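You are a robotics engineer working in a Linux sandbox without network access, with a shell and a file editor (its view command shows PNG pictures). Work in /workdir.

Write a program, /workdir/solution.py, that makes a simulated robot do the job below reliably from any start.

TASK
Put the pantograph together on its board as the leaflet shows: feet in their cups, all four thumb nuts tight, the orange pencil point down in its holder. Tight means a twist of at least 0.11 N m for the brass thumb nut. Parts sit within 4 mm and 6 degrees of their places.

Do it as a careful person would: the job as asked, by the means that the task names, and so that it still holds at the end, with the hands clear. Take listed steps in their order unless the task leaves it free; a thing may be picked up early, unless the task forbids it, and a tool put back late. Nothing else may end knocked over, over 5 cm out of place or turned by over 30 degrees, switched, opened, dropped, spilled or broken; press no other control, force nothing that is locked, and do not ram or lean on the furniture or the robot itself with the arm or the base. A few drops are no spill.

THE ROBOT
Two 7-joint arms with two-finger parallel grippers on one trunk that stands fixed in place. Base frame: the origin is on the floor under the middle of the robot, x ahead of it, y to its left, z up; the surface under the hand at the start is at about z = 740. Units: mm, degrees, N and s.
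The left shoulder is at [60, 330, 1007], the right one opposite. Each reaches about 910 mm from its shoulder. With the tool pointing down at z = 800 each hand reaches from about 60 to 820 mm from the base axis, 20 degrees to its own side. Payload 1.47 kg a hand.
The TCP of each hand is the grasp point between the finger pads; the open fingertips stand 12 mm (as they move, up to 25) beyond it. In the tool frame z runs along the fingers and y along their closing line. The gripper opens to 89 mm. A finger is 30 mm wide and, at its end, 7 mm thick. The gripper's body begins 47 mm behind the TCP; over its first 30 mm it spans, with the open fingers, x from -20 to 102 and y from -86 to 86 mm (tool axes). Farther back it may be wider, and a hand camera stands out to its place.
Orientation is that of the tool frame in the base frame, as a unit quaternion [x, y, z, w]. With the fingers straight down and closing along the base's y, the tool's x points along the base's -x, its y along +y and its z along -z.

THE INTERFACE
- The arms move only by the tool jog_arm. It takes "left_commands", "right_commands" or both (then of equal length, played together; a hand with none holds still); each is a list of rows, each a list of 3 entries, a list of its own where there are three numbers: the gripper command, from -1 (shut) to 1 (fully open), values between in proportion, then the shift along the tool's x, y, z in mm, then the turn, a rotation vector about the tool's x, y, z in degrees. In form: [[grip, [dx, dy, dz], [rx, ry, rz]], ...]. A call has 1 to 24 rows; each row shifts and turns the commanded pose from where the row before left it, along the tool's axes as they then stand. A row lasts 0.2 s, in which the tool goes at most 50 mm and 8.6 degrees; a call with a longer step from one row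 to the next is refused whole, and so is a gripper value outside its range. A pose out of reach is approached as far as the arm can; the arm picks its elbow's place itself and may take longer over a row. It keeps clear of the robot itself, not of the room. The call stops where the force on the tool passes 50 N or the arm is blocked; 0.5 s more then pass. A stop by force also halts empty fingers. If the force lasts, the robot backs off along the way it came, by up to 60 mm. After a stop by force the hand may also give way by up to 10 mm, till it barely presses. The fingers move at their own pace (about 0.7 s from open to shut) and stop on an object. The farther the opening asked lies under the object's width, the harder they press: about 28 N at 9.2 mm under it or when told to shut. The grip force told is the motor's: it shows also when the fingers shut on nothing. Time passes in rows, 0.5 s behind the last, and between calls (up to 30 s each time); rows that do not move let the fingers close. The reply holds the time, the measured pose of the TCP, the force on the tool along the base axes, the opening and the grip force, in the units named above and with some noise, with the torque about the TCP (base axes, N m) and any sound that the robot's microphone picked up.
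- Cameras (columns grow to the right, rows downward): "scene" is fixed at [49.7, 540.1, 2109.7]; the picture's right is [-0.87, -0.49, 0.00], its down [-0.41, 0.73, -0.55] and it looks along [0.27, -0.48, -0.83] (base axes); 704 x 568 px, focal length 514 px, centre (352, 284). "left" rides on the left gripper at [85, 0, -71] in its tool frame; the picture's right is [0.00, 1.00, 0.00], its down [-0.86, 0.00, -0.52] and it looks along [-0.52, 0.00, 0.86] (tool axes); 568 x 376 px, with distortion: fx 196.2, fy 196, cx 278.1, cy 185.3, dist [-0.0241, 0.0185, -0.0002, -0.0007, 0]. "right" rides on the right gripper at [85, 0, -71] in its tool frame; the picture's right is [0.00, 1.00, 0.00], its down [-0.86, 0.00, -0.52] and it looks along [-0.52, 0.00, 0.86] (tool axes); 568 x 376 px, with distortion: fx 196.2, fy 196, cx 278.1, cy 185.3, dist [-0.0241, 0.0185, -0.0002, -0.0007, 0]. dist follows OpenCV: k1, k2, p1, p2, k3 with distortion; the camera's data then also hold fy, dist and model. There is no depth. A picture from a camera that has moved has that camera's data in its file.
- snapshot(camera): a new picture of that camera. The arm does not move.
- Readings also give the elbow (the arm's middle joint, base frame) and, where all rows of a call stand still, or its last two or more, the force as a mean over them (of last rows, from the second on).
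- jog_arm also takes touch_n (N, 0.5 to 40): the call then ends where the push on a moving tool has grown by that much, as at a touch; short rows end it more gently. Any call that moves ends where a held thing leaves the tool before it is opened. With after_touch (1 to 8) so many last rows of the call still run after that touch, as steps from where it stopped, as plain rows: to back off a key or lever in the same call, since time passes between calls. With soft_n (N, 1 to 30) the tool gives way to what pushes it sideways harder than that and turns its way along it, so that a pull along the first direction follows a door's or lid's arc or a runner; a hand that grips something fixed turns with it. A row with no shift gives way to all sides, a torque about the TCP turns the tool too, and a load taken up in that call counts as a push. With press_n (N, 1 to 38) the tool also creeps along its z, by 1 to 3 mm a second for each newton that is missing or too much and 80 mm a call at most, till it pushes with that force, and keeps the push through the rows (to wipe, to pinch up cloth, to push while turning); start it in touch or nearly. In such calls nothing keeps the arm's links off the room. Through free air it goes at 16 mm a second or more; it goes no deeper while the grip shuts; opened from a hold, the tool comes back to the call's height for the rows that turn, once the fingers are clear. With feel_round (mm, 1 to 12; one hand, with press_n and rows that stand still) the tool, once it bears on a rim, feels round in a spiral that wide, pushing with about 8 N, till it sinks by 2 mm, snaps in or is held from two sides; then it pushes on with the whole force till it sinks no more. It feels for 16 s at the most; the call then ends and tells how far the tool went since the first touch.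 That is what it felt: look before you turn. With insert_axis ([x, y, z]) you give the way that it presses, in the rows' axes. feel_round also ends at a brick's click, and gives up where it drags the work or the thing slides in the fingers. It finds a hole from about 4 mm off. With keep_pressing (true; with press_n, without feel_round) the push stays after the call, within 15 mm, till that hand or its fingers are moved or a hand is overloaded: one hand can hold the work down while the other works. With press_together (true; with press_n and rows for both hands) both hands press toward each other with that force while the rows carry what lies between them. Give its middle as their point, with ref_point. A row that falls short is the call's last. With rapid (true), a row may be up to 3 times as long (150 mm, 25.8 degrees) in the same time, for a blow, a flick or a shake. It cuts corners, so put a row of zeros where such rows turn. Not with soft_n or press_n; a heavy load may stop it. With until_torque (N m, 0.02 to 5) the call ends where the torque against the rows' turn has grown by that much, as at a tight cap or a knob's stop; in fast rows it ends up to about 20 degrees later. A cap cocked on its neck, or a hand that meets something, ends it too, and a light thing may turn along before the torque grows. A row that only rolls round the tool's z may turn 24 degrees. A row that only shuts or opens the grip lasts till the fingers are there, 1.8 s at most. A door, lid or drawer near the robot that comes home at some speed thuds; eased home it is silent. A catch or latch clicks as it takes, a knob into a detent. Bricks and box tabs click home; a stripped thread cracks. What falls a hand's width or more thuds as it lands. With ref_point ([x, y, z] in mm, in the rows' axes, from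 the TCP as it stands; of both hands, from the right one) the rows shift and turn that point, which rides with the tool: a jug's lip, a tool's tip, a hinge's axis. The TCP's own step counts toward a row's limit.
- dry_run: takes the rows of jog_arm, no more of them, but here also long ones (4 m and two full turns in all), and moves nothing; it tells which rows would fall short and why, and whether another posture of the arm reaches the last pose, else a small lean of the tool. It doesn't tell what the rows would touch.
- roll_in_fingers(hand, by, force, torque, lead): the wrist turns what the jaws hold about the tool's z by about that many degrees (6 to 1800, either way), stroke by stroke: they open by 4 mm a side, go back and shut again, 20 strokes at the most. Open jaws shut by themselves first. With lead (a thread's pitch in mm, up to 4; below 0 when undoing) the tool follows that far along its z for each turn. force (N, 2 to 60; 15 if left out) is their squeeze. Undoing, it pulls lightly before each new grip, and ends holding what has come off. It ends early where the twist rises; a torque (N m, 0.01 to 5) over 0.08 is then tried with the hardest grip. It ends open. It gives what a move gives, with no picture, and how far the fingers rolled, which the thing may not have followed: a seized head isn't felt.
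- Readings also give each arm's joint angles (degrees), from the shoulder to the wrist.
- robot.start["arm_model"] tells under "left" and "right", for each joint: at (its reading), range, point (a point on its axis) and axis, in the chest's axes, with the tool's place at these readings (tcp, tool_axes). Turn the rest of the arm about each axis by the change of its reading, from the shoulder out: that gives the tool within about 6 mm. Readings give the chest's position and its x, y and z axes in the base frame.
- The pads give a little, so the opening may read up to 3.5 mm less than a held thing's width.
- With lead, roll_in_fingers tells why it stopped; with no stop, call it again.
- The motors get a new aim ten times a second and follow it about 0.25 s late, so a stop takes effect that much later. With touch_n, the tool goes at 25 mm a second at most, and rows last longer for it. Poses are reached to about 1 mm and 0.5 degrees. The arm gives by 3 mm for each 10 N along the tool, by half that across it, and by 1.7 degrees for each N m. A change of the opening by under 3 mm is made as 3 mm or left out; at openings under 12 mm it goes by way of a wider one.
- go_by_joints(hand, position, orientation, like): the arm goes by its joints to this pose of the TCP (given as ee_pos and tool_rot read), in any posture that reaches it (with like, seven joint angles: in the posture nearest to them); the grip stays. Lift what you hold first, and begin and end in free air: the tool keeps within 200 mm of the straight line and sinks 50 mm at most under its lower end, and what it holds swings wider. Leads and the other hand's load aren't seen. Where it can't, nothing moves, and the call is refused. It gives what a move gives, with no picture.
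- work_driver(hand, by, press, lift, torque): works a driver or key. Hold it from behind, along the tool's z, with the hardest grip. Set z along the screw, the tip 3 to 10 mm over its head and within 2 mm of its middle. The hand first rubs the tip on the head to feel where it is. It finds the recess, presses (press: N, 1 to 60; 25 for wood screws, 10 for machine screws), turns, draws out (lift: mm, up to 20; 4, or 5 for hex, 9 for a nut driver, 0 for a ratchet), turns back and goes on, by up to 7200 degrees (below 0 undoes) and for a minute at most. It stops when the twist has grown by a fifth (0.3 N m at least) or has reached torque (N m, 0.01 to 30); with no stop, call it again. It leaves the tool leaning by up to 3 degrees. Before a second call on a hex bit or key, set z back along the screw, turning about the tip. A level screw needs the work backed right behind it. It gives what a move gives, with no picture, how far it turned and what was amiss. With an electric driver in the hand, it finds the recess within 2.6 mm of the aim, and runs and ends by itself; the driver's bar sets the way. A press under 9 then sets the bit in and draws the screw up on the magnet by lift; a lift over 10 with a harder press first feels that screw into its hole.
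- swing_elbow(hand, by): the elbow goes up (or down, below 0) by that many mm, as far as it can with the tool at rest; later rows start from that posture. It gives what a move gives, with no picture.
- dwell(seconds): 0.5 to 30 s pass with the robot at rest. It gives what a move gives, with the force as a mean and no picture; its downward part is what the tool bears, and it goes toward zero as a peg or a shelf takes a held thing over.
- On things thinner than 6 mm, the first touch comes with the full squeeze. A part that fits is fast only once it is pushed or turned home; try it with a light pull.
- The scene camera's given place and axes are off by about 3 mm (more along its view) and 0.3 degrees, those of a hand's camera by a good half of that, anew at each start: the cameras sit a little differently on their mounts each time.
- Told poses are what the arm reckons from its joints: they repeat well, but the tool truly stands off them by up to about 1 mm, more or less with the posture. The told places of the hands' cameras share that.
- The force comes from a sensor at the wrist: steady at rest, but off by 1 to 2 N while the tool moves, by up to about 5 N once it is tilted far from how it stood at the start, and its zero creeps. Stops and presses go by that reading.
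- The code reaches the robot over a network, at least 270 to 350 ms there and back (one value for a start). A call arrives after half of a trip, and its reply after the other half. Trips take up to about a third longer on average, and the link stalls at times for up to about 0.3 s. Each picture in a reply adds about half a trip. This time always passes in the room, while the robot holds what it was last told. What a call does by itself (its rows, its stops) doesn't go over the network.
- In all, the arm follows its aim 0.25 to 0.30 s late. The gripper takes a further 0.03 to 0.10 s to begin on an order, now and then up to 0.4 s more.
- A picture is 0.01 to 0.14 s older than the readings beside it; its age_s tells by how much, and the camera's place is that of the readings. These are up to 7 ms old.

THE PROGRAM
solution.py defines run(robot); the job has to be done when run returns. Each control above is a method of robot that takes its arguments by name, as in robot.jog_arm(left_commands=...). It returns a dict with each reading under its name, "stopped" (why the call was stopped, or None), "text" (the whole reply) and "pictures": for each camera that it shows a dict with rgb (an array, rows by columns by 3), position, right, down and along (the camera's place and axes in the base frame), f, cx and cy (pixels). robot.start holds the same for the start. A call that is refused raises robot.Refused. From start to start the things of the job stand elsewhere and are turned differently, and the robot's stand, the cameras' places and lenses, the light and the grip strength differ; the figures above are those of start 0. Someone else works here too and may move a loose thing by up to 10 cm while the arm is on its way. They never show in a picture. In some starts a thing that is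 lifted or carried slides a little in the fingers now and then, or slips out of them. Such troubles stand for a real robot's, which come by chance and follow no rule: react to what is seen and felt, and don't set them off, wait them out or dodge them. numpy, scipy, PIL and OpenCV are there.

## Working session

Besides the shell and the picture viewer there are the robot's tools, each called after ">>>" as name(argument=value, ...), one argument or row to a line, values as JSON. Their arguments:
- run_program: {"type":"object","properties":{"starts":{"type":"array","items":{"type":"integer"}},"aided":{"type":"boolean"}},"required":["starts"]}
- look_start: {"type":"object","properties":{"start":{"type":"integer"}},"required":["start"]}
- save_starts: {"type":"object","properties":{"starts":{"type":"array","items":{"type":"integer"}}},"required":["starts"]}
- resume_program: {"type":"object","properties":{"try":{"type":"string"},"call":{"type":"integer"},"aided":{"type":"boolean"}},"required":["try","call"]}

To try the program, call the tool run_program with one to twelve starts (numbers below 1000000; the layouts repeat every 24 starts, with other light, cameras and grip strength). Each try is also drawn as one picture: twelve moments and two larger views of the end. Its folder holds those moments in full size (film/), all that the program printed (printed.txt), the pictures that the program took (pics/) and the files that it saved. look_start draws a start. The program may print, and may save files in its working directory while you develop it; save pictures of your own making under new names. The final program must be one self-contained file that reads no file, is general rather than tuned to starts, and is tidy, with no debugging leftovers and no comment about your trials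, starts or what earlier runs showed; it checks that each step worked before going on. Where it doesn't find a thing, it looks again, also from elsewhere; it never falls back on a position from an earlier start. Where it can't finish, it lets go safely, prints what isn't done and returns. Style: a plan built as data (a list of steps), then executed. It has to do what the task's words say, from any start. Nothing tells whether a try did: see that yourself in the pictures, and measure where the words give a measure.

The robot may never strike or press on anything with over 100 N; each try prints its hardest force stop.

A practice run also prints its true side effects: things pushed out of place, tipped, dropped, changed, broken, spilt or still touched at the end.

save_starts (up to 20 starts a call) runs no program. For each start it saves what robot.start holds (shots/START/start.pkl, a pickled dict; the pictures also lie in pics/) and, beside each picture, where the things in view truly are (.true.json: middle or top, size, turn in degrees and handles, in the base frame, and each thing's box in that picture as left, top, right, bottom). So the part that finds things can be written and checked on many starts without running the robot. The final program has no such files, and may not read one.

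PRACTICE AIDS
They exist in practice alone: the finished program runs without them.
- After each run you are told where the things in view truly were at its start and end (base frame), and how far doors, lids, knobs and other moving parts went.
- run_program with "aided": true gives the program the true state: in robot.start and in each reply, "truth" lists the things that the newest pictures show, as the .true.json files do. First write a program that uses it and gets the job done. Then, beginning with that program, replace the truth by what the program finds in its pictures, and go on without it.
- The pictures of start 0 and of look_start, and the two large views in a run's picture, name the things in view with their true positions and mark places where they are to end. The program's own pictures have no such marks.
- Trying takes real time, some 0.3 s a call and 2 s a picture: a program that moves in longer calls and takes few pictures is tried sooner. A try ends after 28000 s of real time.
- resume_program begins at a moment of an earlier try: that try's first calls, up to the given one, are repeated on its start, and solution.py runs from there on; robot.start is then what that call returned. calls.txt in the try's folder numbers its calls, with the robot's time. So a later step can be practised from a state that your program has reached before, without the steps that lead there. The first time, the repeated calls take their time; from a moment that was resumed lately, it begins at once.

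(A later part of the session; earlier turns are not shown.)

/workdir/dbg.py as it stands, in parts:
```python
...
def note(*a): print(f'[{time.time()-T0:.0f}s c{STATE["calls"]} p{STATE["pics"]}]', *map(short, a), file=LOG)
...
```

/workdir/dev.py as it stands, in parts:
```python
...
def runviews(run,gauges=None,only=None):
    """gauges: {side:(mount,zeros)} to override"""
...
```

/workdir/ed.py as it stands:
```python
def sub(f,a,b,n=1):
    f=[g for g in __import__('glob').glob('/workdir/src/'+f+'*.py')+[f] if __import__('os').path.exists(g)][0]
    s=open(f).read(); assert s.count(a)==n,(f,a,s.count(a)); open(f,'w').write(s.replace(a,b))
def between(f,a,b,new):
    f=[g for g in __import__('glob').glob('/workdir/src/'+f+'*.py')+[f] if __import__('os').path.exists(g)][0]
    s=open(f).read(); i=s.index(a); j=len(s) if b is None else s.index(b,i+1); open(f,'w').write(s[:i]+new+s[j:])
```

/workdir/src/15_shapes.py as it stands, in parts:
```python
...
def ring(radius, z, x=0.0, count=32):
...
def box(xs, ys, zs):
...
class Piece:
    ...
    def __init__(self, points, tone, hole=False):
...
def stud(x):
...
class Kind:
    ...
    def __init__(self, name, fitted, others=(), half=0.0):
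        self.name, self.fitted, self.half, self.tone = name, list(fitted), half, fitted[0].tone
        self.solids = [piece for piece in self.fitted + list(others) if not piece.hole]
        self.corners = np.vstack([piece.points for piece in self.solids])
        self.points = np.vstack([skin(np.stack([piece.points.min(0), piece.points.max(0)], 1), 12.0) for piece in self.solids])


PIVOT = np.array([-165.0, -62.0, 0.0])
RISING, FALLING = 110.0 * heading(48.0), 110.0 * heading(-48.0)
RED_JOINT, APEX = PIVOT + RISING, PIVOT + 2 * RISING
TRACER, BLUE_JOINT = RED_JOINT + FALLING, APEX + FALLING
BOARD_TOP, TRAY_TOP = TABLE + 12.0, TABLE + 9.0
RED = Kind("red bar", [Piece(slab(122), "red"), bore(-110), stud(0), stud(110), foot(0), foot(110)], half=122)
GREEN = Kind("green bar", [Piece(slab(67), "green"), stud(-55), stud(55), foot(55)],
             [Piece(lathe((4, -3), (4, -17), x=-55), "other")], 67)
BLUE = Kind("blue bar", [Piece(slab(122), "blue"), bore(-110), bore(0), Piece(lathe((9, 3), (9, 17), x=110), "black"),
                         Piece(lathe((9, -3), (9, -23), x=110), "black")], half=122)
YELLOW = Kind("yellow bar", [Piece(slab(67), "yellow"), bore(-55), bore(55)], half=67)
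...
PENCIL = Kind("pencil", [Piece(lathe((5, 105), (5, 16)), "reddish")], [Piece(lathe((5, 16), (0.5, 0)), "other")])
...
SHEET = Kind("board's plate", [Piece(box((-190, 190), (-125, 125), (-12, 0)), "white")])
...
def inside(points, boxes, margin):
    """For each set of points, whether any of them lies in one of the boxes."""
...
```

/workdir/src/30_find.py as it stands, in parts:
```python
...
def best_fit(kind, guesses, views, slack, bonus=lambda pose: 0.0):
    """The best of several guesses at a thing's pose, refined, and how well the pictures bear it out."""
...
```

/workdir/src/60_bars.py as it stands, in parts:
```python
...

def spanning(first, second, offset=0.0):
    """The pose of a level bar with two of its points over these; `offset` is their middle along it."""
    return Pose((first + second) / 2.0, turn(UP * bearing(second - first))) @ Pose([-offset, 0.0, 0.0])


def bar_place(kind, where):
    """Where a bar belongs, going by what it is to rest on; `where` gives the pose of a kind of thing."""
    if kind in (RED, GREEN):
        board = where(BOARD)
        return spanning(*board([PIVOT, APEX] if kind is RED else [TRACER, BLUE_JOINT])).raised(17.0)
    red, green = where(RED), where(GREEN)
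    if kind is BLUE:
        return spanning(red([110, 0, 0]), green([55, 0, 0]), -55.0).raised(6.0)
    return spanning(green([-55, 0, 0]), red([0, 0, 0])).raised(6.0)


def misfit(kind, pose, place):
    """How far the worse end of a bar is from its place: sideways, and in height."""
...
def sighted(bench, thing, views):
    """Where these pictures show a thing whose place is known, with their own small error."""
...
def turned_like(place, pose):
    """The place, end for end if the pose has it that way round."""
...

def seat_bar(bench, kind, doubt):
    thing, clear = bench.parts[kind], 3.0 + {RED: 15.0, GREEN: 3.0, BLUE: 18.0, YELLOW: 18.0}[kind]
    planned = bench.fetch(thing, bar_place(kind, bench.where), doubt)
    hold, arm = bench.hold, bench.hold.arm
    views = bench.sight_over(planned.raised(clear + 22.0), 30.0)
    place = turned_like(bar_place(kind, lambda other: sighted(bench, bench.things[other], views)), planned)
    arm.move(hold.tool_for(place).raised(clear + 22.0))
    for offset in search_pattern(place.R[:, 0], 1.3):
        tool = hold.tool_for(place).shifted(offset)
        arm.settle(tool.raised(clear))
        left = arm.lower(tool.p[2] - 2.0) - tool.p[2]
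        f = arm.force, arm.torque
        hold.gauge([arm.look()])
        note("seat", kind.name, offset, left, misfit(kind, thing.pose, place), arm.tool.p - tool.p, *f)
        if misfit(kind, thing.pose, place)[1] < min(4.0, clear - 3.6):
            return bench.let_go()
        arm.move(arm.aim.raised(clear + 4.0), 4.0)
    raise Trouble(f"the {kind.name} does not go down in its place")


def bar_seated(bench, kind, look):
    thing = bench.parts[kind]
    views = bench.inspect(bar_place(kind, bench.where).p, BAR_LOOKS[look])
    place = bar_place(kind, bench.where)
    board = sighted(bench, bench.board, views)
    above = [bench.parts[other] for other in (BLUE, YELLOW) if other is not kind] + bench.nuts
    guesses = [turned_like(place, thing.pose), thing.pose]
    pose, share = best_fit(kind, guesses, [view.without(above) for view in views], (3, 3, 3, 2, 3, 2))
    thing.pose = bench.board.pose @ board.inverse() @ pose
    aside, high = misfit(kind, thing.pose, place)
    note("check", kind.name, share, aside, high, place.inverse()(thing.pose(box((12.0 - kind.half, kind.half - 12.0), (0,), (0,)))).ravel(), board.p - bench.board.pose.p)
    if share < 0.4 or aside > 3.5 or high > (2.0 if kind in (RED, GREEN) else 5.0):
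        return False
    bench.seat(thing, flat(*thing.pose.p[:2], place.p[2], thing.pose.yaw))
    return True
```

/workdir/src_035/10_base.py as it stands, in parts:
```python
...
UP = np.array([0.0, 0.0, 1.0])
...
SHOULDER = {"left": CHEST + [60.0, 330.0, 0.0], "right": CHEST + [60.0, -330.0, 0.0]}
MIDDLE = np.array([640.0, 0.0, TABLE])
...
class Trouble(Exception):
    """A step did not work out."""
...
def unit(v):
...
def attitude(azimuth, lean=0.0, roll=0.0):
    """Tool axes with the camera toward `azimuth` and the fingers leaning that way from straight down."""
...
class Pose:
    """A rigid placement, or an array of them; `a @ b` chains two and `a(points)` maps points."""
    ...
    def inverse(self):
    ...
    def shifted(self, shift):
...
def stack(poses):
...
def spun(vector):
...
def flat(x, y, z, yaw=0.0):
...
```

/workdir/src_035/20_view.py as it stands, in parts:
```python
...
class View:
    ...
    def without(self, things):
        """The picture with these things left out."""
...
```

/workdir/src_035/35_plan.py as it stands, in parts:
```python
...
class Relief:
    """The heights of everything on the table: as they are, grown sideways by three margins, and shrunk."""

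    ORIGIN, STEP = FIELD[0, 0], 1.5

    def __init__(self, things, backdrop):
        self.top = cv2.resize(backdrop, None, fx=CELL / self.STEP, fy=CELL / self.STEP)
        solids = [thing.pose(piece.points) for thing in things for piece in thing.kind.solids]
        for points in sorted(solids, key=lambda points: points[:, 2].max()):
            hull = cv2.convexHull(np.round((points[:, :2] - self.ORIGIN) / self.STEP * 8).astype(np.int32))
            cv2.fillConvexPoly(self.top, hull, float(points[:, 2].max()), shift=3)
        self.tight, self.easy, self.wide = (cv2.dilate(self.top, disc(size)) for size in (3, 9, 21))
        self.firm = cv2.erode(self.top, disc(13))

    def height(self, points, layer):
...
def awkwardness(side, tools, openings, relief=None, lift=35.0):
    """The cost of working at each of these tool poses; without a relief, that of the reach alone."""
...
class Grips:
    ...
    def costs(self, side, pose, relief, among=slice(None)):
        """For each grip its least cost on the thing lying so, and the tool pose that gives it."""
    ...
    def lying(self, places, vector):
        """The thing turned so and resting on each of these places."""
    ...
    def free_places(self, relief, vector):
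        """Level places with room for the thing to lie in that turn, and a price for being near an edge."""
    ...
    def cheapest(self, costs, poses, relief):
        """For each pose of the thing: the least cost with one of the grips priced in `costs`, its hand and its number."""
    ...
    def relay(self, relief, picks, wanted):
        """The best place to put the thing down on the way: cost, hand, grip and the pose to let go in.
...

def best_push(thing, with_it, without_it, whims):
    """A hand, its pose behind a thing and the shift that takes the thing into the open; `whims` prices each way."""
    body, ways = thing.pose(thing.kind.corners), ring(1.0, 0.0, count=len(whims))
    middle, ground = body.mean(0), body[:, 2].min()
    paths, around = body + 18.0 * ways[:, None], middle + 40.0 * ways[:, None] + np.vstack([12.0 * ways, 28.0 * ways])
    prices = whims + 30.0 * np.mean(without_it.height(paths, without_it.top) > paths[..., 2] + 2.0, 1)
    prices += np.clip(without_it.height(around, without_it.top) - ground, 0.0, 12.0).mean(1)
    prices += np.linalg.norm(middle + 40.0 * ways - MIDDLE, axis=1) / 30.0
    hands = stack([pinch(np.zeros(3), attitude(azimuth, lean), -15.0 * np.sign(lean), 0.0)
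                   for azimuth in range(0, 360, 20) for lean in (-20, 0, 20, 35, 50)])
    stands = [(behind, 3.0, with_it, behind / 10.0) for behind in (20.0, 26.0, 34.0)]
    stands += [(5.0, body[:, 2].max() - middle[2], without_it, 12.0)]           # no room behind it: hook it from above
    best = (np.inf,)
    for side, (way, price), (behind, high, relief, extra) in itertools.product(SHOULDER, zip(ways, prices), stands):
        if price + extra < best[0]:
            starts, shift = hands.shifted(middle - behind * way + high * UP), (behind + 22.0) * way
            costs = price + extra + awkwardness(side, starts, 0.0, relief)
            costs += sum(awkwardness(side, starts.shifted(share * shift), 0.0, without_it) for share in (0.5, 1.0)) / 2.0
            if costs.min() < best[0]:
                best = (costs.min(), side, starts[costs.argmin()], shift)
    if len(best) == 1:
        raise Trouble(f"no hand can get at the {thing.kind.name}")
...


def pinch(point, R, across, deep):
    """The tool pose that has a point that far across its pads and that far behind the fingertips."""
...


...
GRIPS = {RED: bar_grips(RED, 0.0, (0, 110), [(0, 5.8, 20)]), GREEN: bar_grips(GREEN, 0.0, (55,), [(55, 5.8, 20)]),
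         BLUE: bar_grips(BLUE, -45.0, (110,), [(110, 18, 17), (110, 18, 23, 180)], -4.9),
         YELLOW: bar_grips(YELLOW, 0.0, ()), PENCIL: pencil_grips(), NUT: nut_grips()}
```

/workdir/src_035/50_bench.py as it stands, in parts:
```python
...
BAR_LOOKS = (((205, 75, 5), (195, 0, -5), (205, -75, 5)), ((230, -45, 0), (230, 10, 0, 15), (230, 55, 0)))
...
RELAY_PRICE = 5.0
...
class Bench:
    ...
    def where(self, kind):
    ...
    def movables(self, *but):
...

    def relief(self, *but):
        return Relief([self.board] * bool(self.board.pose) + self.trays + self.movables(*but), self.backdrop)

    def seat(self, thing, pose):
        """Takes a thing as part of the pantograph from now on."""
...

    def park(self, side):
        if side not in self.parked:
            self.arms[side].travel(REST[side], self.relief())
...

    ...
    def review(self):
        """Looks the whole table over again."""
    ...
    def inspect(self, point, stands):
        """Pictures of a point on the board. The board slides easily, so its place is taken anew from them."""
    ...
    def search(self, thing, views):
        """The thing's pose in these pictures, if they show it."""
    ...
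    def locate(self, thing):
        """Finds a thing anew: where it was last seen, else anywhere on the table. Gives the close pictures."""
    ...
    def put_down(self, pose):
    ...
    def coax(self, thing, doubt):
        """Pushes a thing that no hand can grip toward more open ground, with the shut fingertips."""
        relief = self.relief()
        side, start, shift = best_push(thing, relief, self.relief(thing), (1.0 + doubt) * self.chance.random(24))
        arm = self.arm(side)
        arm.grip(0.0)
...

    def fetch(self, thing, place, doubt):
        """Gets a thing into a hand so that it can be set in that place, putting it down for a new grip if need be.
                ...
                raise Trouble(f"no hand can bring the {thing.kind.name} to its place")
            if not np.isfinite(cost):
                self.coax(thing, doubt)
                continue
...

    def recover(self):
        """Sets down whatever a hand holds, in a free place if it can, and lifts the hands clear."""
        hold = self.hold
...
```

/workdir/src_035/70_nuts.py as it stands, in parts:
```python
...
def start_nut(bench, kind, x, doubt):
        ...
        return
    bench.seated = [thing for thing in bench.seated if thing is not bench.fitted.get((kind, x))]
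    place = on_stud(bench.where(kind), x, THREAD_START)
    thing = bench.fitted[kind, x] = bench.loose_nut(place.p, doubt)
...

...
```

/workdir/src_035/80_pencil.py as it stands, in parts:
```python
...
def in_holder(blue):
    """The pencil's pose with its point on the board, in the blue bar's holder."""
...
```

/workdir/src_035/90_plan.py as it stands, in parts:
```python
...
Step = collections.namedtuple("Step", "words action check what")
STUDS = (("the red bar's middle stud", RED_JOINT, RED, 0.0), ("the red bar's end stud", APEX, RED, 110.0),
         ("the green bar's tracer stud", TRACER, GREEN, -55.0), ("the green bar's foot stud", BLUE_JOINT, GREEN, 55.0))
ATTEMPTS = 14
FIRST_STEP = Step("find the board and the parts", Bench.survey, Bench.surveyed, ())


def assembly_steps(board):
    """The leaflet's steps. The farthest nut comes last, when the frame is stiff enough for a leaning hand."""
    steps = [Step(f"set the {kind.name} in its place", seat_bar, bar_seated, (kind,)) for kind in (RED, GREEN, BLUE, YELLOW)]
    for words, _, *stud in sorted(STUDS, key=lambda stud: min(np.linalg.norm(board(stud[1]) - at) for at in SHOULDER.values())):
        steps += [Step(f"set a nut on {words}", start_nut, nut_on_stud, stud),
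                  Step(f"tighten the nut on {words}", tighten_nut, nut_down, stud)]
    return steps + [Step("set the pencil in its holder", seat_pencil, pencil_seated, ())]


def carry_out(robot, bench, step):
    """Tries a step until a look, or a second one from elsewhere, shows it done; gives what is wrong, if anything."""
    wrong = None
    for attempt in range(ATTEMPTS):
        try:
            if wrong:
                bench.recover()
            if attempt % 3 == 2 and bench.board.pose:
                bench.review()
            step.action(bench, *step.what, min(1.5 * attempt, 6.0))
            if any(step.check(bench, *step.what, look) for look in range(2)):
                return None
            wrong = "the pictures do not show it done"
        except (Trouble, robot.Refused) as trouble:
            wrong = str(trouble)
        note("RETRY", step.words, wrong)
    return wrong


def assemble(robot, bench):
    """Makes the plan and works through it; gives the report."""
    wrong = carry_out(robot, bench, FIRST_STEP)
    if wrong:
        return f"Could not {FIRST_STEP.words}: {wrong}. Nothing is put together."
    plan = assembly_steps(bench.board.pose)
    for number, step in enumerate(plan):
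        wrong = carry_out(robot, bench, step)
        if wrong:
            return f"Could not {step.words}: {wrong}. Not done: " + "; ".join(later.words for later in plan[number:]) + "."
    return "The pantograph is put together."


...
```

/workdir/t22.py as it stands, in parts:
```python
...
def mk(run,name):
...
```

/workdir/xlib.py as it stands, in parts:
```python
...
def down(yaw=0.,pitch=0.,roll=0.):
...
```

View /workdir/v/a.png

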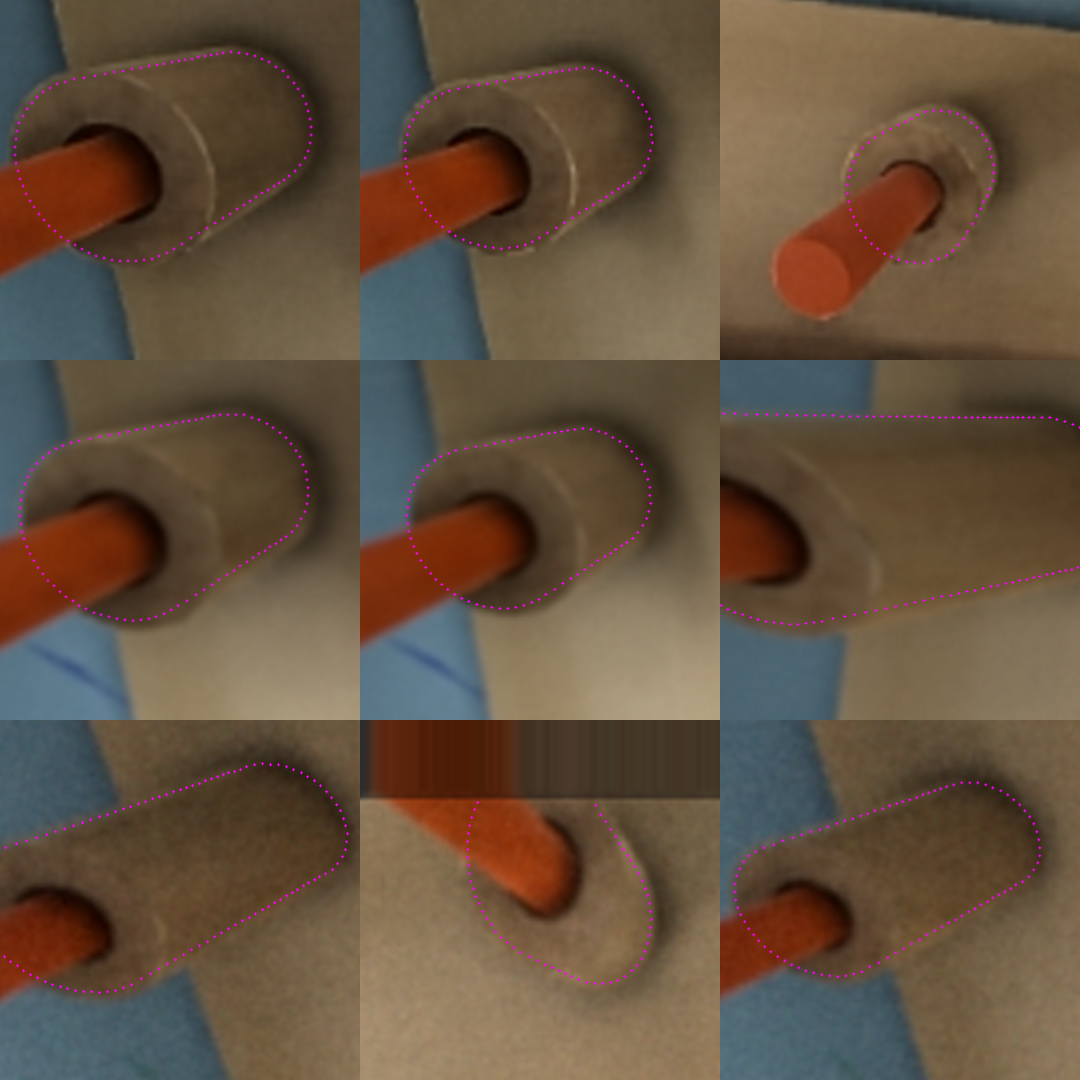

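View /workdir/runs/035_start45/film.png

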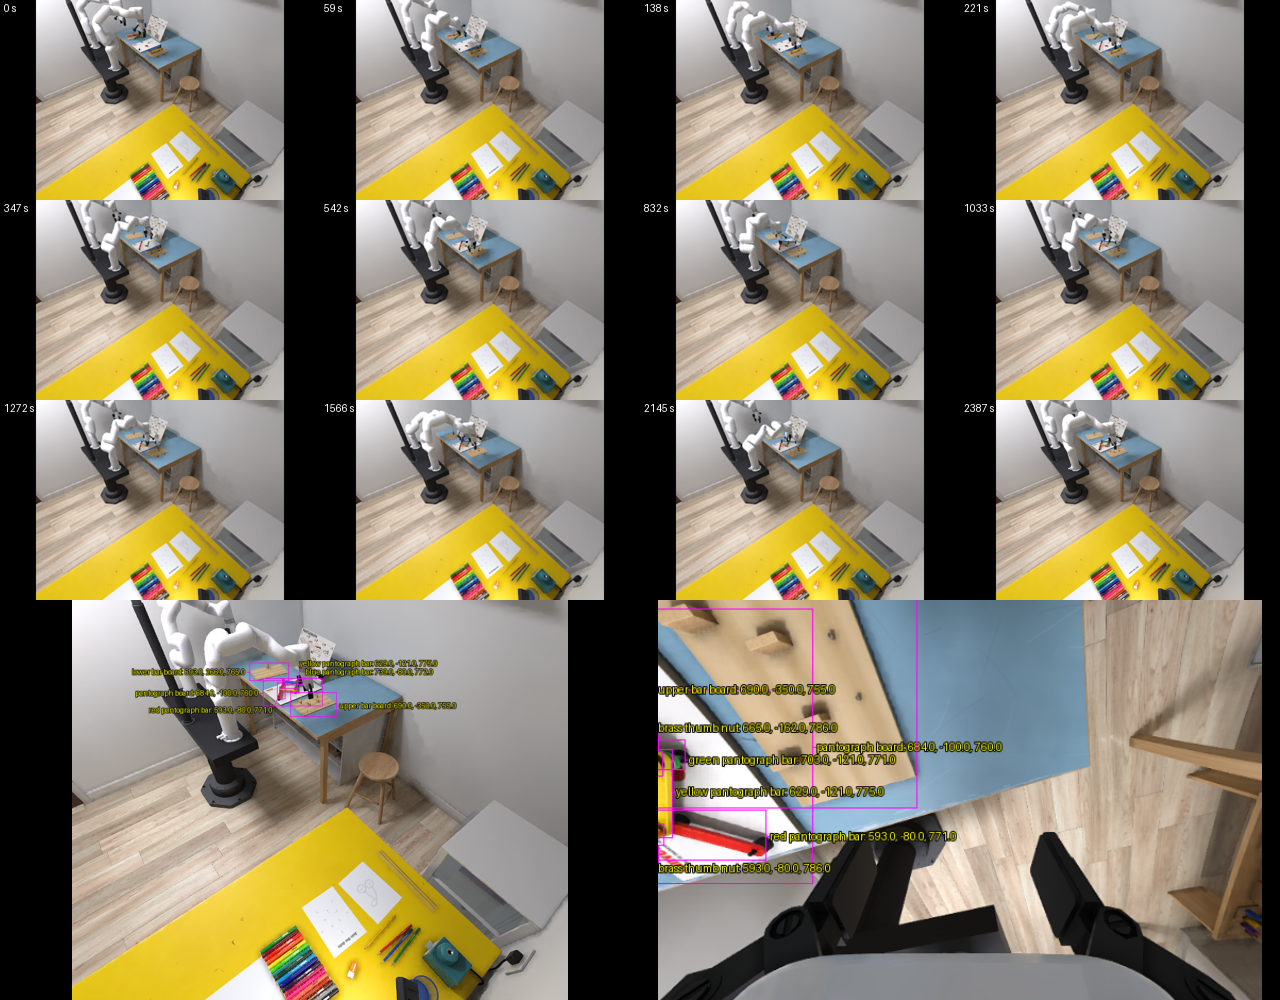

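```bash
cd /workdir && python3 - <<'E'
from ed import *
sub('50','''    def park(self, side):
''','''    def unseat(self, thing):
        self.seated = [other for other in self.seated if other is not thing]

    def on_board(self, thing):
        return bool(thing.pose) and np.all(self.board.pose.inverse()(thing.pose.p)[:2] ** 2 < np.max(SHEET.corners[:, :2] ** 2, 0))

    def park(self, side):
''')
sub('50','''    def recover(self):
''','''    def set_aside(self, thing, doubt):
        """Takes a bar off the board and lays it down beside it."""
        self.unseat(thing)
        self.locate(thing)
        if self.on_board(thing):
            place = GRIPS[thing.kind].place_off_board(self.relief(thing))
            self.put_down(self.fetch(thing, place, doubt))

    def recover(self):
''')
sub('35','''

def best_push(''','''
    def place_off_board(self, relief):
        """A pose beside the board in which either hand can best lay the thing down."""
        upright = self.rests[0][0]
        places, prices = self.free_places(relief, upright)
        prices += np.linalg.norm(places.p - MIDDLE, axis=1) / 300.0 + 100.0 * (places.p[:, 2] > TRAY_TOP + 0.1)
        chosen = np.argsort(prices)[:200]
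        poses = self.lying(places[chosen], upright)
        return poses[np.argmin(prices[chosen] + self.cheapest(dict.fromkeys(SHOULDER, self.prices), poses, relief)[0])]


def best_push(''')
sub('70','''    bench.seated = [thing for thing in bench.seated if thing is not bench.fitted.get((kind, x))]
''','''    bench.unseat(bench.fitted.get((kind, x)))
''')
sub('60','''
def spanning(''','''
LOWER, UPPER = (RED, GREEN), (BLUE, YELLOW)
BARS = LOWER + UPPER


def spanning(''')
sub('60','''    if kind in (RED, GREEN):
        board''','''    if kind in LOWER:
        board''')
sub('60','''def seat_bar(bench, kind, doubt):
    thing, clear = bench.parts[kind], 3.0 + {RED: 15.0, GREEN: 3.0, BLUE: 18.0, YELLOW: 18.0}[kind]
''','''def clear_way(bench, kind, doubt):
    """Takes later bars off the board, except one that is in its place on the same level."""
    for later in BARS[:BARS.index(kind):-1]:
        thing = bench.parts[later]
        beside = thing in bench.seated and (later in LOWER) == (kind in LOWER)
        if bench.on_board(thing) and not (beside and any(bar_seated(bench, later, look) for look in range(2))):
            bench.set_aside(thing, doubt)


def seat_bar(bench, kind, doubt):
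    thing, clear = bench.parts[kind], 3.0 + {RED: 15.0, GREEN: 3.0, BLUE: 18.0, YELLOW: 18.0}[kind]
    bench.unseat(thing)
    clear_way(bench, kind, doubt)
''')
between('60','def bar_seated',None,'''def clamped(bench, kind):
    """Whether a nut holds the bar in its place, itself or by a bar that lies on it."""
    under_nuts = [BLUE if x > 0 else YELLOW for (_, x), nut in bench.fitted.items() if nut in bench.seated]
    return kind in under_nuts or kind in LOWER and bool(under_nuts)


def bar_seated(bench, kind, look):
    if clamped(bench, kind):
        return True
    thing = bench.parts[kind]
    views = bench.inspect(bar_place(kind, bench.where).p, BAR_LOOKS[look])
    place = bar_place(kind, bench.where)
    board = sighted(bench, bench.board, views)
    above = [bench.parts[other] for other in UPPER if other is not kind] + bench.nuts
    guesses = [turned_like(place, thing.pose), thing.pose] if thing.pose else [place]
    pose, share = best_fit(kind, guesses, [view.without(above) for view in views], (3, 3, 3, 2, 3, 2))
    pose = bench.board.pose @ board.inverse() @ pose
    aside, high = misfit(kind, pose, place)
    note("check", kind.name, share, aside, high, place.inverse()(pose(box((12.0 - kind.half, kind.half - 12.0), (0,), (0,)))).ravel(), board.p - bench.board.pose.p)
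    if share < 0.4 or aside > 3.5 or high > (2.0 if kind in LOWER else 5.0):
        return False
    bench.seat(thing, flat(*pose.p[:2], place.p[2], pose.yaw))
    return True


def frame_closed(bench, look):
    """Whether both upper bars lie on their studs; setting one can knock the other off."""
    return all(bar_seated(bench, kind, look) for kind in UPPER)
''')
between('90','Step = ','STUDS','''Step = collections.namedtuple("Step", "words action check what builds_on")
''')
sub('90','Bench.surveyed, ())','Bench.surveyed, (), ())')
between('90','def assembly_steps','def assemble','''def assembly_steps(board):
    """The leaflet's steps. The farthest nut comes last, when the frame is stiff enough for a leaning hand."""
    bars = ()
    for kind in BARS:
        bars += (Step(f"set the {kind.name} in its place", seat_bar, bar_seated, (kind,), bars),)
    steps = [*bars, Step("look the frame over", None, frame_closed, (), bars)]
    for words, _, *stud in sorted(STUDS, key=lambda stud: min(np.linalg.norm(board(stud[1]) - at) for at in SHOULDER.values())):
        steps += [Step(f"set a nut on {words}", start_nut, nut_on_stud, stud, bars),
                  Step(f"tighten the nut on {words}", tighten_nut, nut_down, stud, bars)]
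    return steps + [Step("set the pencil in its holder", seat_pencil, pencil_seated, (), ())]


def shown_done(bench, step):
    """Whether a look, or a second one from elsewhere, shows the step done."""
    return any(step.check(bench, *step.what, look) for look in range(2))


def carry_out(robot, bench, step):
    """Tries a step until it is shown done; gives what is wrong, if anything.

    A mishap may undo the steps that this one builds on, so they are looked at, and done again if need be, before a new try.
    """
    wrong = None
    for attempt in range(ATTEMPTS):
        try:
            if wrong:
                bench.recover()
            if attempt % 3 == 2 and bench.board.pose:
                bench.review()
            for earlier in step.builds_on if wrong else ():
                if not shown_done(bench, earlier) and carry_out(robot, bench, earlier):
                    return f"could not {earlier.words} again"
            if step.action:
                step.action(bench, *step.what, min(1.5 * attempt, 6.0))
            if shown_done(bench, step):
                return None
            wrong = "the pictures do not show it done"
        except (Trouble, robot.Refused) as trouble:
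            wrong = str(trouble)
        note("RETRY", step.words, wrong)
    return wrong


''')
E
cat src/90_plan.py | head -30
```

```text
# ---------------------------------------------------------------- the plan

Step = collections.namedtuple("Step", "words action check what builds_on")
STUDS = (("the red bar's middle stud", RED_JOINT, RED, 0.0), ("the red bar's end stud", APEX, RED, 110.0),
         ("the green bar's tracer stud", TRACER, GREEN, -55.0), ("the green bar's foot stud", BLUE_JOINT, GREEN, 55.0))
ATTEMPTS = 14
FIRST_STEP = Step("find the board and the parts", Bench.survey, Bench.surveyed, (), ())


def assembly_steps(board):
    """The leaflet's steps. The farthest nut comes last, when the frame is stiff enough for a leaning hand."""
    bars = ()
    for kind in BARS:
        bars += (Step(f"set the {kind.name} in its place", seat_bar, bar_seated, (kind,), bars),)
    steps = [*bars, Step("look the frame over", None, frame_closed, (), bars)]
    for words, _, *stud in sorted(STUDS, key=lambda stud: min(np.linalg.norm(board(stud[1]) - at) for at in SHOULDER.values())):
        steps += [Step(f"set a nut on {words}", start_nut, nut_on_stud, stud, bars),
                  Step(f"tighten the nut on {words}", tighten_nut, nut_down, stud, bars)]
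    return steps + [Step("set the pencil in its holder", seat_pencil, pencil_seated, (), ())]


def shown_done(bench, step):
    """Whether a look, or a second one from elsewhere, shows the step done."""
    return any(step.check(bench, *step.what, look) for look in range(2))


def carry_out(robot, bench, step):
    """Tries a step until it is shown done; gives what is wrong, if anything.
```

```bash
cd /workdir && cat > t36.py <<'E'
from t22 import *
import re
def note(*a):
    if a[0]=='check': OUT.append('%s s%.2f a%.1f h%.1f'%(a[1][0],*a[2:5]))
for run in sorted(glob.glob('runs/035_*'))+sorted(glob.glob('runs/034_*')):
    run=run[5:]
    if not os.path.exists(f'runs/{run}/s4.pkl'): continue
    L=[l for l in open(f'runs/{run}/log.txt') if 'check yellow' in l][-1]; p=int(re.search(r' p(\d+)\]',L).group(1))
    b=mk(run,'s4'); b.fitted={}; V=list(runviews(run,None,range(p-2,p+1)).values()); b.inspect=lambda *a:V; OUT=[]
    r=[bar_seated(b,k,0) for k in BARS]; print(run,r,*OUT,sep=' | ',flush=True)
E
python3 t36.py
```

```text
035_start26 | [True, True, True, True]
035_start28 | [True, True, True, True]
035_start31 | [True, True, True, True]
035_start32 | [True, True, True, True]
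035_start33 | [True, False, False, True]
035_start34 | [True, True, True, True]
035_start37 | [True, True, True, True]
035_start40 | [True, True, True, True]
035_start42 | [True, False, True, True]
035_start43 | [True, False, True, True]
035_start45 | [True, False, True, True]
035_start46 | [True, True, True, True]
034_start15 | [True, True, True, True]
034_start17 | [True, True, True, True]
034_start20 | [True, True, True, True]
034_start25 | [True, True, True, True]
034_start35 | [True, True, True, True]
034_start36 | [True, True, True, True]
034_start38 | [True, True, True, True]
034_start47 | [True, True, True, True]
034_start51 | [True, True, True, True]
034_start53 | [True, True, True, True]
034_start54 | [True, True, True, True]
```

```bash
cd /workdir && sed -i 's/^for run in sorted/import t22; t22.note=note\nfor run in sorted/' t36.py && python3 t36.py
```

```text
035_start26 | [True, True, True, True] | r s0.95 a0.8 h0.4 | g s0.87 a0.8 h0.4 | b s0.83 a1.3 h0.7 | y s0.64 a0.8 h1.0
035_start28 | [True, True, True, True] | r s0.93 a0.6 h0.4 | g s0.94 a0.8 h0.6 | b s0.84 a1.2 h0.3 | y s0.72 a0.4 h0.9
035_start31 | [True, True, True, True] | r s0.93 a0.9 h0.6 | g s0.87 a0.2 h1.0 | b s0.85 a0.5 h1.4 | y s0.60 a0.6 h0.1
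035_start32 | [True, True, True, True] | r s0.94 a0.6 h0.3 | g s0.83 a0.4 h0.9 | b s0.83 a2.2 h0.5 | y s0.64 a1.2 h2.3
035_start33 | [True, False, False, True] | r s0.89 a0.8 h0.6 | g s0.75 a3.5 h5.6 | b s0.83 a12.2 h15.7 | y s0.69 a1.1 h0.4
035_start34 | [True, True, True, True] | r s0.92 a0.3 h0.5 | g s0.83 a1.0 h0.4 | b s0.81 a1.7 h1.5 | y s0.62 a1.4 h1.6
035_start37 | [True, True, True, True] | r s0.93 a0.8 h0.4 | g s0.91 a0.6 h0.8 | b s0.85 a1.0 h0.8 | y s0.68 a0.5 h0.7
035_start40 | [True, True, True, True] | r s0.93 a1.1 h0.4 | g s0.90 a0.2 h1.0 | b s0.84 a0.8 h0.2 | y s0.62 a0.7 h0.8
035_start42 | [True, False, True, True] | r s0.86 a0.7 h0.2 | g s0.87 a5.7 h0.7 | b s0.82 a1.8 h0.2 | y s0.69 a0.6 h0.5
035_start43 | [True, False, True, True] | r s0.91 a0.8 h1.0 | g s0.78 a0.8 h2.9 | b s0.81 a1.4 h0.5 | y s0.83 a0.6 h0.4
035_start45 | [True, False, True, True] | r s0.88 a1.0 h0.5 | g s0.89 a4.2 h0.4 | b s0.75 a1.1 h1.1 | y s0.60 a0.6 h0.7
035_start46 | [True, True, True, True] | r s0.92 a0.8 h0.3 | g s0.85 a0.2 h0.4 | b s0.85 a0.9 h0.8 | y s0.65 a0.6 h1.0
034_start15 | [True, True, True, True] | r s0.91 a0.8 h0.7 | g s0.80 a0.7 h0.5 | b s0.81 a0.9 h0.6 | y s0.61 a0.4 h1.3
034_start17 | [True, True, True, True] | r s0.94 a0.2 h0.3 | g s0.83 a0.2 h0.6 | b s0.85 a0.9 h0.6 | y s0.67 a0.8 h0.5
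034_start20 | [True, True, True, True] | r s0.94 a1.0 h0.3 | g s0.86 a0.5 h0.4 | b s0.86 a0.3 h0.5 | y s0.63 a0.6 h1.4
034_start25 | [True, True, True, True] | r s0.92 a0.3 h0.7 | g s0.94 a0.5 h1.0 | b s0.80 a1.9 h1.1 | y s0.67 a0.2 h0.8
034_start35 | [True, True, True, True] | r s0.88 a0.6 h1.2 | g s0.92 a0.7 h1.7 | b s0.86 a0.7 h2.2 | y s0.62 a0.6 h1.5
034_start36 | [True, True, True, True] | r s0.94 a0.5 h0.3 | g s0.84 a0.5 h0.7 | b s0.87 a0.5 h0.5 | y s0.65 a0.3 h0.7
034_start38 | [True, True, True, True] | r s0.94 a1.2 h0.3 | g s0.87 a0.4 h0.2 | b s0.87 a1.2 h1.2 | y s0.63 a0.8 h0.8
034_start47 | [True, True, True, True] | r s0.91 a0.4 h0.5 | g s0.87 a0.1 h0.7 | b s0.86 a0.6 h0.5 | y s0.61 a0.7 h1.4
034_start51 | [True, True, True, True] | r s0.93 a0.6 h1.1 | g s0.84 a0.7 h1.0 | b s0.80 a1.2 h1.5 | y s0.64 a0.8 h0.7
034_start53 | [True, True, True, True] | r s0.94 a1.3 h0.2 | g s0.90 a0.9 h0.8 | b s0.84 a2.3 h0.2 | y s0.63 a1.2 h1.2
034_start54 | [True, True, True, True] | r s0.95 a1.0 h0.8 | g s0.90 a0.6 h0.4 | b s0.85 a0.7 h0.3 | y s0.64 a0.8 h0.6
```

```bash
cd /workdir && python3 - <<'E'
from ed import *
sub('60','''    pose, share = best_fit(kind, guesses, [view.without(above) for view in views], (3, 3, 3, 2, 3, 2))
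''','''    covered = kind in LOWER and thing in bench.seated               # the upper bars may hide both its ends
    pose, share = best_fit(kind, guesses, [view.without(above) for view in views], (0 if covered else 3, 3, 3, 2, 3, 2))
''')
sub('60','(2.0 if kind in LOWER else 5.0)','(5.0 if covered or kind in UPPER else 2.0)')
E
python3 t36.py | cut -d'|' -f1-4
```

```text
035_start26 | [True, True, True, True] | r s0.95 a0.7 h0.5 | g s0.87 a0.8 h0.4 
035_start28 | [True, True, True, True] | r s0.92 a0.7 h0.4 | g s0.94 a0.7 h0.6 
035_start31 | [True, True, True, True] | r s0.93 a0.9 h0.6 | g s0.87 a0.2 h1.1 
035_start32 | [True, True, True, True] | r s0.93 a0.8 h0.2 | g s0.83 a0.7 h0.7 
035_start33 | [True, False, False, True] | r s0.89 a0.8 h0.6 | g s0.75 a3.1 h5.1 
035_start34 | [True, True, True, True] | r s0.92 a0.6 h0.5 | g s0.83 a0.7 h0.4 
035_start37 | [True, True, True, True] | r s0.93 a0.8 h0.4 | g s0.91 a0.6 h0.9 
035_start40 | [True, True, True, True] | r s0.93 a1.0 h0.4 | g s0.89 a0.1 h0.9 
035_start42 | [True, True, True, True] | r s0.86 a1.1 h0.5 | g s0.95 a1.3 h0.7 
035_start43 | [True, True, True, True] | r s0.91 a0.8 h1.0 | g s0.78 a0.9 h3.0 
035_start45 | [True, True, True, True] | r s0.88 a0.9 h0.5 | g s0.94 a1.0 h0.3 
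035_start46 | [True, True, True, True] | r s0.92 a0.9 h0.3 | g s0.85 a0.3 h0.5 
034_start15 | [True, True, True, True] | r s0.91 a0.8 h0.8 | g s0.80 a0.6 h0.5 
034_start17 | [True, True, True, True] | r s0.94 a0.3 h0.3 | g s0.83 a0.3 h0.7 
034_start20 | [True, True, True, True] | r s0.94 a0.6 h0.4 | g s0.85 a0.2 h0.5 
034_start25 | [True, True, True, True] | r s0.92 a0.3 h0.8 | g s0.96 a0.7 h1.1 
034_start35 | [True, True, True, True] | r s0.88 a0.6 h1.2 | g s0.92 a0.7 h1.7 
034_start36 | [True, True, True, True] | r s0.94 a0.6 h0.3 | g s0.84 a0.4 h0.7 
034_start38 | [True, True, True, True] | r s0.93 a1.2 h0.4 | g s0.87 a0.4 h0.2 
034_start47 | [True, True, True, True] | r s0.91 a0.2 h0.7 | g s0.87 a0.2 h0.7 
034_start51 | [True, True, True, True] | r s0.93 a0.6 h1.1 | g s0.84 a0.6 h1.0 
034_start53 | [True, True, True, True] | r s0.94 a1.1 h0.3 | g s0.90 a0.9 h0.9 
034_start54 | [True, True, True, True] | r s0.95 a1.0 h0.8 | g s0.90 a0.6 h0.4 
```

```bash
cd /workdir && cat > t37.py <<'E'
from t22 import *
rng=np.random.default_rng(1)
def lying(b):
    B=b.board.pose; obst=[B(p) for p in (PIVOT,RED_JOINT,APEX,TRACER,BLUE_JOINT)]+[b.where(BLUE)([110,0,0])]
    while True:
        c=B([rng.uniform(-150,170),rng.uniform(-100,110),5.]); p=flat(*c,rng.uniform(0,360))@spun([0,90,0])@Pose(-60*UP)
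        line=p(np.linspace(0,105,30)[:,None]*UP)
        if min(np.linalg.norm((line-o)[:,:2],axis=1).min() for o in obst)>16 and np.all(abs(B.inverse()(line)[:,:2])<[200,135]): return p
def decide(b,th,place,doubt=0):
    grips=GRIPS[th.kind]; relief=b.relief(th); picks={};wanted={}
    for side in SHOULDER:
        picks[side],_=grips.costs(side,th.pose,relief); wanted[side],_=grips.costs(side,place,relief); wanted[side]+=grips.prices+grips.preferences
    n=sum(np.isfinite(p).sum() for p in picks.values())
    cost=min((picks[s]+wanted[s]).min() for s in SHOULDER)
    if cost<=RELAY_PRICE: return 'direct',n
    if n and np.isfinite(grips.relay(relief,picks,wanted)[0]): return 'relay',n
    if np.isfinite(cost): return 'direct',n
    try: best_push(th,b.relief(),relief,rng.random(24)); return 'push',n
    except Trouble: return 'NONE',n
if __name__=='__main__':
  for run in sys.argv[1:]:
    b=mk(run,'s12'); th=b.parts[PENCIL]; out=[]; t0=time.time()
    for i in range(14):
        th.pose=lying(b); r=decide(b,th,in_holder(b.where(BLUE))); out.append('%s%d'%r+(str(b.board.pose.inverse()(th.pose(60*UP))[:2].round()) if r[0] in('NONE','push') else ''))
    print(run,*out,'%.0fs'%(time.time()-t0),flush=True)
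E
(python3 t37.py 035_start26 035_start45 > o1.txt 2>&1 &) ; python3 t37.py 035_start40 035_start33; sleep 20; cat o1.txt
```

```text
035_start40 push0[ 14. 100.] push0[-61. -66.] relay12 relay19 push0[80. 75.] relay20 push0[-116.   33.] push0[-33.  -6.] NONE0[-90. -18.] relay12 push0[44. 69.] relay1 NONE0[22. -5.] push0[114. -87.] 11s
035_start33 relay15 relay24 NONE0[-132.  -19.] push0[ 89. -73.] relay26 NONE0[-99.  -7.] relay24 push0[110.  -2.] push0[ 77. -35.] push0[-98.  51.] relay2 relay1 relay17 relay17 11s
035_start26 relay4 NONE0[-44.  66.] push0[-130.   35.] relay8 push0[136. -11.] push0[82. 37.] NONE0[93. 25.] NONE0[-51. -17.] push0[-34.  60.] relay3 NONE0[22. -5.] push0[114. -87.] relay18 NONE0[-61.  16.] 12s
035_start45 relay4 NONE0[-63.  21.] NONE0[117. -89.] relay1 NONE0[ 3. 34.] push0[82. 82.] push0[144.  80.] push0[134.  90.] relay2 push0[-123.  -34.] NONE0[44. 53.] relay6 relay14 push0[ 16. -73.] 8s
```

```bash
cd /workdir && grep -h "RETRY" runs/02[67]_*/log.txt runs/03[45]_*/log.txt | sed 's/^\[[^]]*\] //' | sed -E "s/the (red|green) bar's (middle|end|tracer|foot) stud/STUD/" | cut -c1-130 | sort | uniq -c | sort -rn | head -40; grep -l "RETRY set the pencil" runs/*/log.txt
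```

```text
     27 RETRY set a nut on STUD no hand can get a useful grip on the thumb nut
     13 RETRY set the yellow bar in its place the fingers did not close on the yellow bar as they should
     13 RETRY set the pencil in its holder no hand can get at the pencil
     10 RETRY set the blue bar in its place the fingers did not close on the blue bar as they should
      8 RETRY set a nut on STUD the thumb nut is not to be found
      7 RETRY tighten the nut on STUD something is in the way of the fingers at the thumb nut
      7 RETRY set the green bar in its place the green bar does not go down in its place
      6 RETRY set a nut on STUD the nut does not go onto its stud
      4 RETRY set a nut on STUD something is in the way of the fingers at the thumb nut
      3 RETRY set a nut on STUD the thumb nut did not come up: stopped in row 4 (right hand): the held thing left the tool; the commanded 
      2 RETRY set the yellow bar in its place the yellow bar is no longer where it was
      2 RETRY set the red bar in its place the red bar is not in the fingers as it was
      2 RETRY set the red bar in its place the red bar is no longer where it was
      2 RETRY set the blue bar in its place the blue bar did not come up: stopped in row 4 (right hand): the held thing left the tool; the
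      2 RETRY set a nut on STUD the thumb nut is not in the fingers as it was
      2 RETRY set a nut on STUD the pictures do not show it done
      1 RETRY tighten the nut on STUD the thumb nut is not to be found
      1 RETRY tighten the nut on STUD the thumb nut is no longer where it was
      1 RETRY tighten the nut on STUD the fingers did not close on the nut as they should
      1 RETRY set the yellow bar in its place the yellow bar is not in the fingers as it was
      1 RETRY set the yellow bar in its place the pictures do not show it done
      1 RETRY set the red bar in its place the red bar did not come up: stopped in row 4 (left hand): the held thing left the tool; the co
      1 RETRY set the red bar in its place the left hand did not get to [736. 257. 827.]: stopped in row 5 (left hand): the held thing lef
      1 RETRY set the red bar in its place the left hand did not get to [707. 164. 829.]: stopped in row 5 (left hand): the held thing lef
      1 RETRY set the red bar in its place the left hand did not get to [693. 215. 827.]: stopped in row 4 (left hand): the held thing lef
      1 RETRY set the pencil in its holder the pictures do not show it done
      1 RETRY set the pencil in its holder the pencil is not in the fingers
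      1 RETRY set the pencil in its holder the left hand did not get to [ 637. -144.  910.]: stopped in row 7 (left hand): the held thing 
      1 RETRY set the green bar in its place the pictures do not show it done
      1 RETRY set the green bar in its place the left hand did not get to [639.   2. 817.]: stopped in row 8 (left hand): the held thing l
      1 RETRY set the green bar in its place the fingers did not close on the green bar as they should
      1 RETRY set the blue bar in its place the right hand did not get to [763. -97. 838.]: stopped in row 5 (right hand): the held thing 
      1 RETRY set the blue bar in its place the right hand did not get to [643. -85. 798.]: stopped in row 5 (right hand): the held thing 
      1 RETRY set the blue bar in its place no hand can get a useful grip on the blue bar
      1 RETRY set a nut on STUD the right hand did not get to [773.  36. 839.]: stopped in row 13 (right hand): the held thing left the to
      1 RETRY set a nut on STUD the right hand did not get to [722.  21. 838.]: stopped in row 8 (right hand): the held thing left the too
      1 RETRY set a nut on STUD the right hand did not get to [719.  82. 840.]: stopped in row 13 (right hand): the held thing left the to
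      1 RETRY set a nut on STUD the right hand did not get to [693. 168. 839.]: stopped in row 4 (right hand): the held thing left the too
      1 RETRY set a nut on STUD the right hand did not get to [662.  44. 837.]: stopped in row 16 (right hand): the held thing left the to
      1 RETRY set a nut on STUD the right hand did not get to [647. 166. 837.]: stopped in row 4 (right hand): the held thing left the too
runs/026_start18/log.txt
runs/035_start33/log.txt
runs/035_start37/log.txt
```

```bash
cd /workdir && python3 - <<'E'
from ed import *
sub('15','''12.0) for piece in self.solids])
''','''12.0) for piece in self.solids])
        body = fitted[0].points
        size = np.ptp(body, axis=0)
        reach = (size.max() / 2.0 - 5.0) // 15.0 * 15.0
        self.spine = (body.min(0) + size / 2.0) + np.arange(-reach, reach + 1.0, 15.0)[:, None] * np.eye(3)[size.argmax()]
''')
sub('35','''    """The heights of everything on the table: as they are, grown sideways by three margins, and shrunk."""
''','''    """The heights of everything on the table: as they are, grown sideways by three margins, and shrunk.

    What hangs higher than `ceiling` is left out.
    """
''')
sub('35','def __init__(self, things, backdrop):','def __init__(self, things, backdrop, ceiling=np.inf):')
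sub('35','''        for points in sorted(solids, key=lambda points: points[:, 2].max()):
''','''        for points in sorted((points for points in solids if points[:, 2].min() < ceiling), key=lambda points: points[:, 2].max()):
''')
between('35','def best_push','def pinch','''def best_push(thing, with_it, without_it, in_its_way, whims):
    """A hand, its pose behind a thing and the shift that takes the thing into the open; `whims` prices each way."""
    body, spine, ways = thing.pose(thing.kind.points), thing.pose(thing.kind.spine), ring(1.0, 0.0, count=len(whims))
    middle, ground = spine.mean(0), body[:, 2].min()
    paths = body + 18.0 * ways[:, None]
    around = (spine[:, None] + np.vstack([12.0 * ways, 28.0 * ways])).reshape(-1, 3) + 40.0 * ways[:, None]
    prices = whims + 30.0 * np.mean(in_its_way.height(paths, in_its_way.top) > paths[..., 2] + 2.0, 1)
    prices += np.clip(without_it.height(around, without_it.top) - ground, 0.0, 12.0).mean(1)
    prices += np.linalg.norm(middle + 40.0 * ways - MIDDLE, axis=1) / 30.0
    hands = stack([pinch(np.zeros(3), attitude(azimuth, lean), -15.0 * np.sign(lean), 0.0)
                   for azimuth in range(0, 360, 20) for lean in (-20, 0, 20, 35, 50)])
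    stands = [(behind, 3.0, with_it, behind / 10.0) for behind in (20.0, 26.0, 34.0)]
    stands += [(5.0, body[:, 2].max() - middle[2], without_it, 12.0)]           # no room behind it: hook it from above
    best = (np.inf,)
    for (behind, high, relief, extra), (way, price), point, side in itertools.product(stands, zip(ways, prices), spine, SHOULDER):
        price += extra + abs(np.cross(way, point - middle)[2]) / 30.0
        if price < best[0]:
            starts, shift = hands.shifted(point - behind * way + high * UP), (behind + 22.0) * way
            costs = price + awkwardness(side, starts, 0.0, relief)
            costs += sum(awkwardness(side, starts.shifted(share * shift), 0.0, without_it) for share in (0.5, 1.0)) / 2.0
            if costs.min() < best[0]:
                best = (costs.min(), side, starts[costs.argmin()], shift)
    if len(best) == 1:
        raise Trouble(f"no hand can get at the {thing.kind.name}")
    return best[1:]


''')
sub('50','''    def relief(self, *but):
        return Relief([self.board] * bool(self.board.pose) + self.trays + self.movables(*but), self.backdrop)
''','''    def relief(self, *but, ceiling=np.inf):
        return Relief([self.board] * bool(self.board.pose) + self.trays + self.movables(*but), self.backdrop, ceiling)
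''')
sub('50','''        relief = self.relief()
        side, start, shift = best_push(thing, relief, self.relief(thing), (1.0 + doubt) * self.chance.random(24))
''','''        relief, in_its_way = self.relief(), self.relief(thing, ceiling=thing.pose(thing.kind.corners)[:, 2].max())
        side, start, shift = best_push(thing, relief, self.relief(thing), in_its_way, (1.0 + doubt) * self.chance.random(24))
''')
sub('50','''    def park(self, side):
''','''    def roofed(self, thing):
        """Whether some of a thing lies under a bar of the pantograph, which would come up with it."""
        body = thing.pose(np.vstack([thing.kind.corners, thing.kind.spine]))
        return any(inside(bar.pose.inverse()(body), [((-bar.kind.half, bar.kind.half), (-9, 9), (-40, 0))], 0.0)
                   for bar in self.seated if bar.kind.half and bar.pose.p[2] > body[:, 2].max())

    def park(self, side):
''')
sub('50','''            if not np.isfinite(cost):
''','''            if not np.isfinite(cost) or self.roofed(thing):
''')
E
cat > t38.py <<'E'
from t37 import *
def graspable(b,th,place):
    if b.roofed(th): return False
    grips=GRIPS[th.kind]; relief=b.relief(th)
    return any(np.isfinite(grips.costs(s,th.pose,relief)[0]).any() for s in SHOULDER)
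def free(b,th,p):
    B=b.board.pose; obst=[(B(q),r) for q,r in ((PIVOT,12),(RED_JOINT,10),(APEX,14),(TRACER,8),(BLUE_JOINT,14))]+[(b.where(BLUE)([110,0,0]),9)]
    if th.kind is PENCIL: line=p(np.linspace(0,105,30)[:,None]*UP); r0=5
    else:
        line=p.p[None]; r0=12; obst+=[(b.where(k)([x,0,0]),10) for k in LOWER for x in np.arange(10-k.half,k.half-9,5)]
    return all(np.linalg.norm((line-o)[:,:2],axis=1).min()>r+r0-.5 for o,r in obst)
kind=sys.argv[1]
for run in sys.argv[2:]:
    b=mk(run,'s12' if kind=='p' else 's4'); th=b.parts[PENCIL] if kind=='p' else b.nuts[0]; out=[]; t0=time.time()
    for i in range(12):
        if kind=='p': th.pose=lying(b)
        else:
            while True:
                th.pose=Pose(b.board.pose([rng.uniform(-150,150),rng.uniform(-90,110),10.]))
                if free(b,th,th.pose): break
        r='X'
        for n in range(19):
            if graspable(b,th,None): r=str(n); break
            low=b.relief(th,ceiling=th.pose(th.kind.corners)[:,2].max())
            try: side,start,shift=best_push(th,b.relief(),b.relief(th),low,(1+1.5*(n//6))*rng.random(24))
            except Trouble: r='NONE%d'%n; break
            for k in range(24):
                q=th.pose.shifted(unit(shift))
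                if not free(b,th,q): break
                th.pose=q
        out.append(r+(str(b.board.pose.inverse()(th.pose(th.kind.spine).mean(0))[:2].round()) if not r.isdigit() else ''))
    print(run,*out,'%.0fs'%(time.time()-t0),flush=True)
E
(timeout 560 python3 t38.py n 035_start26 035_start45 035_start40 > o1.txt 2>&1 &) ; timeout 560 python3 t38.py p 035_start40 035_start26 035_start45; cat o1.txt
```

```text
035_start40 X[ 13. 100.] 3 1 6 NONE0[-55. -18.] 2 X[12.  8.] 1 13 0 X[ -39. -121.] X[108. -54.] 164s
035_start26 X[-1. -8.] 0 4 4 12 0 X[-38.  41.] 5 X[ 88. -43.] 0 1 X[-21.  29.] 183s
035_start45 0 X[-15.  16.] 6 NONE0[-88.  -6.] 7 14 2 8 3 0 X[-26.  43.] 0 136s
035_start26 0 NONE0[-56.  -5.] NONE0[37. 65.] 0 0 NONE0[44. 54.] NONE0[-37. -27.] 0 0 NONE0[26. 78.] 0 0 5s
035_start45 0 NONE0[38. 49.] 0 0 0 0 0 0 0 NONE0[ 85. -40.] 0 0 3s
035_start40 1 0 0 NONE0[ 76. -22.] 0 0 1 0 NONE0[ 92. -37.] 0 0 0 6s
```

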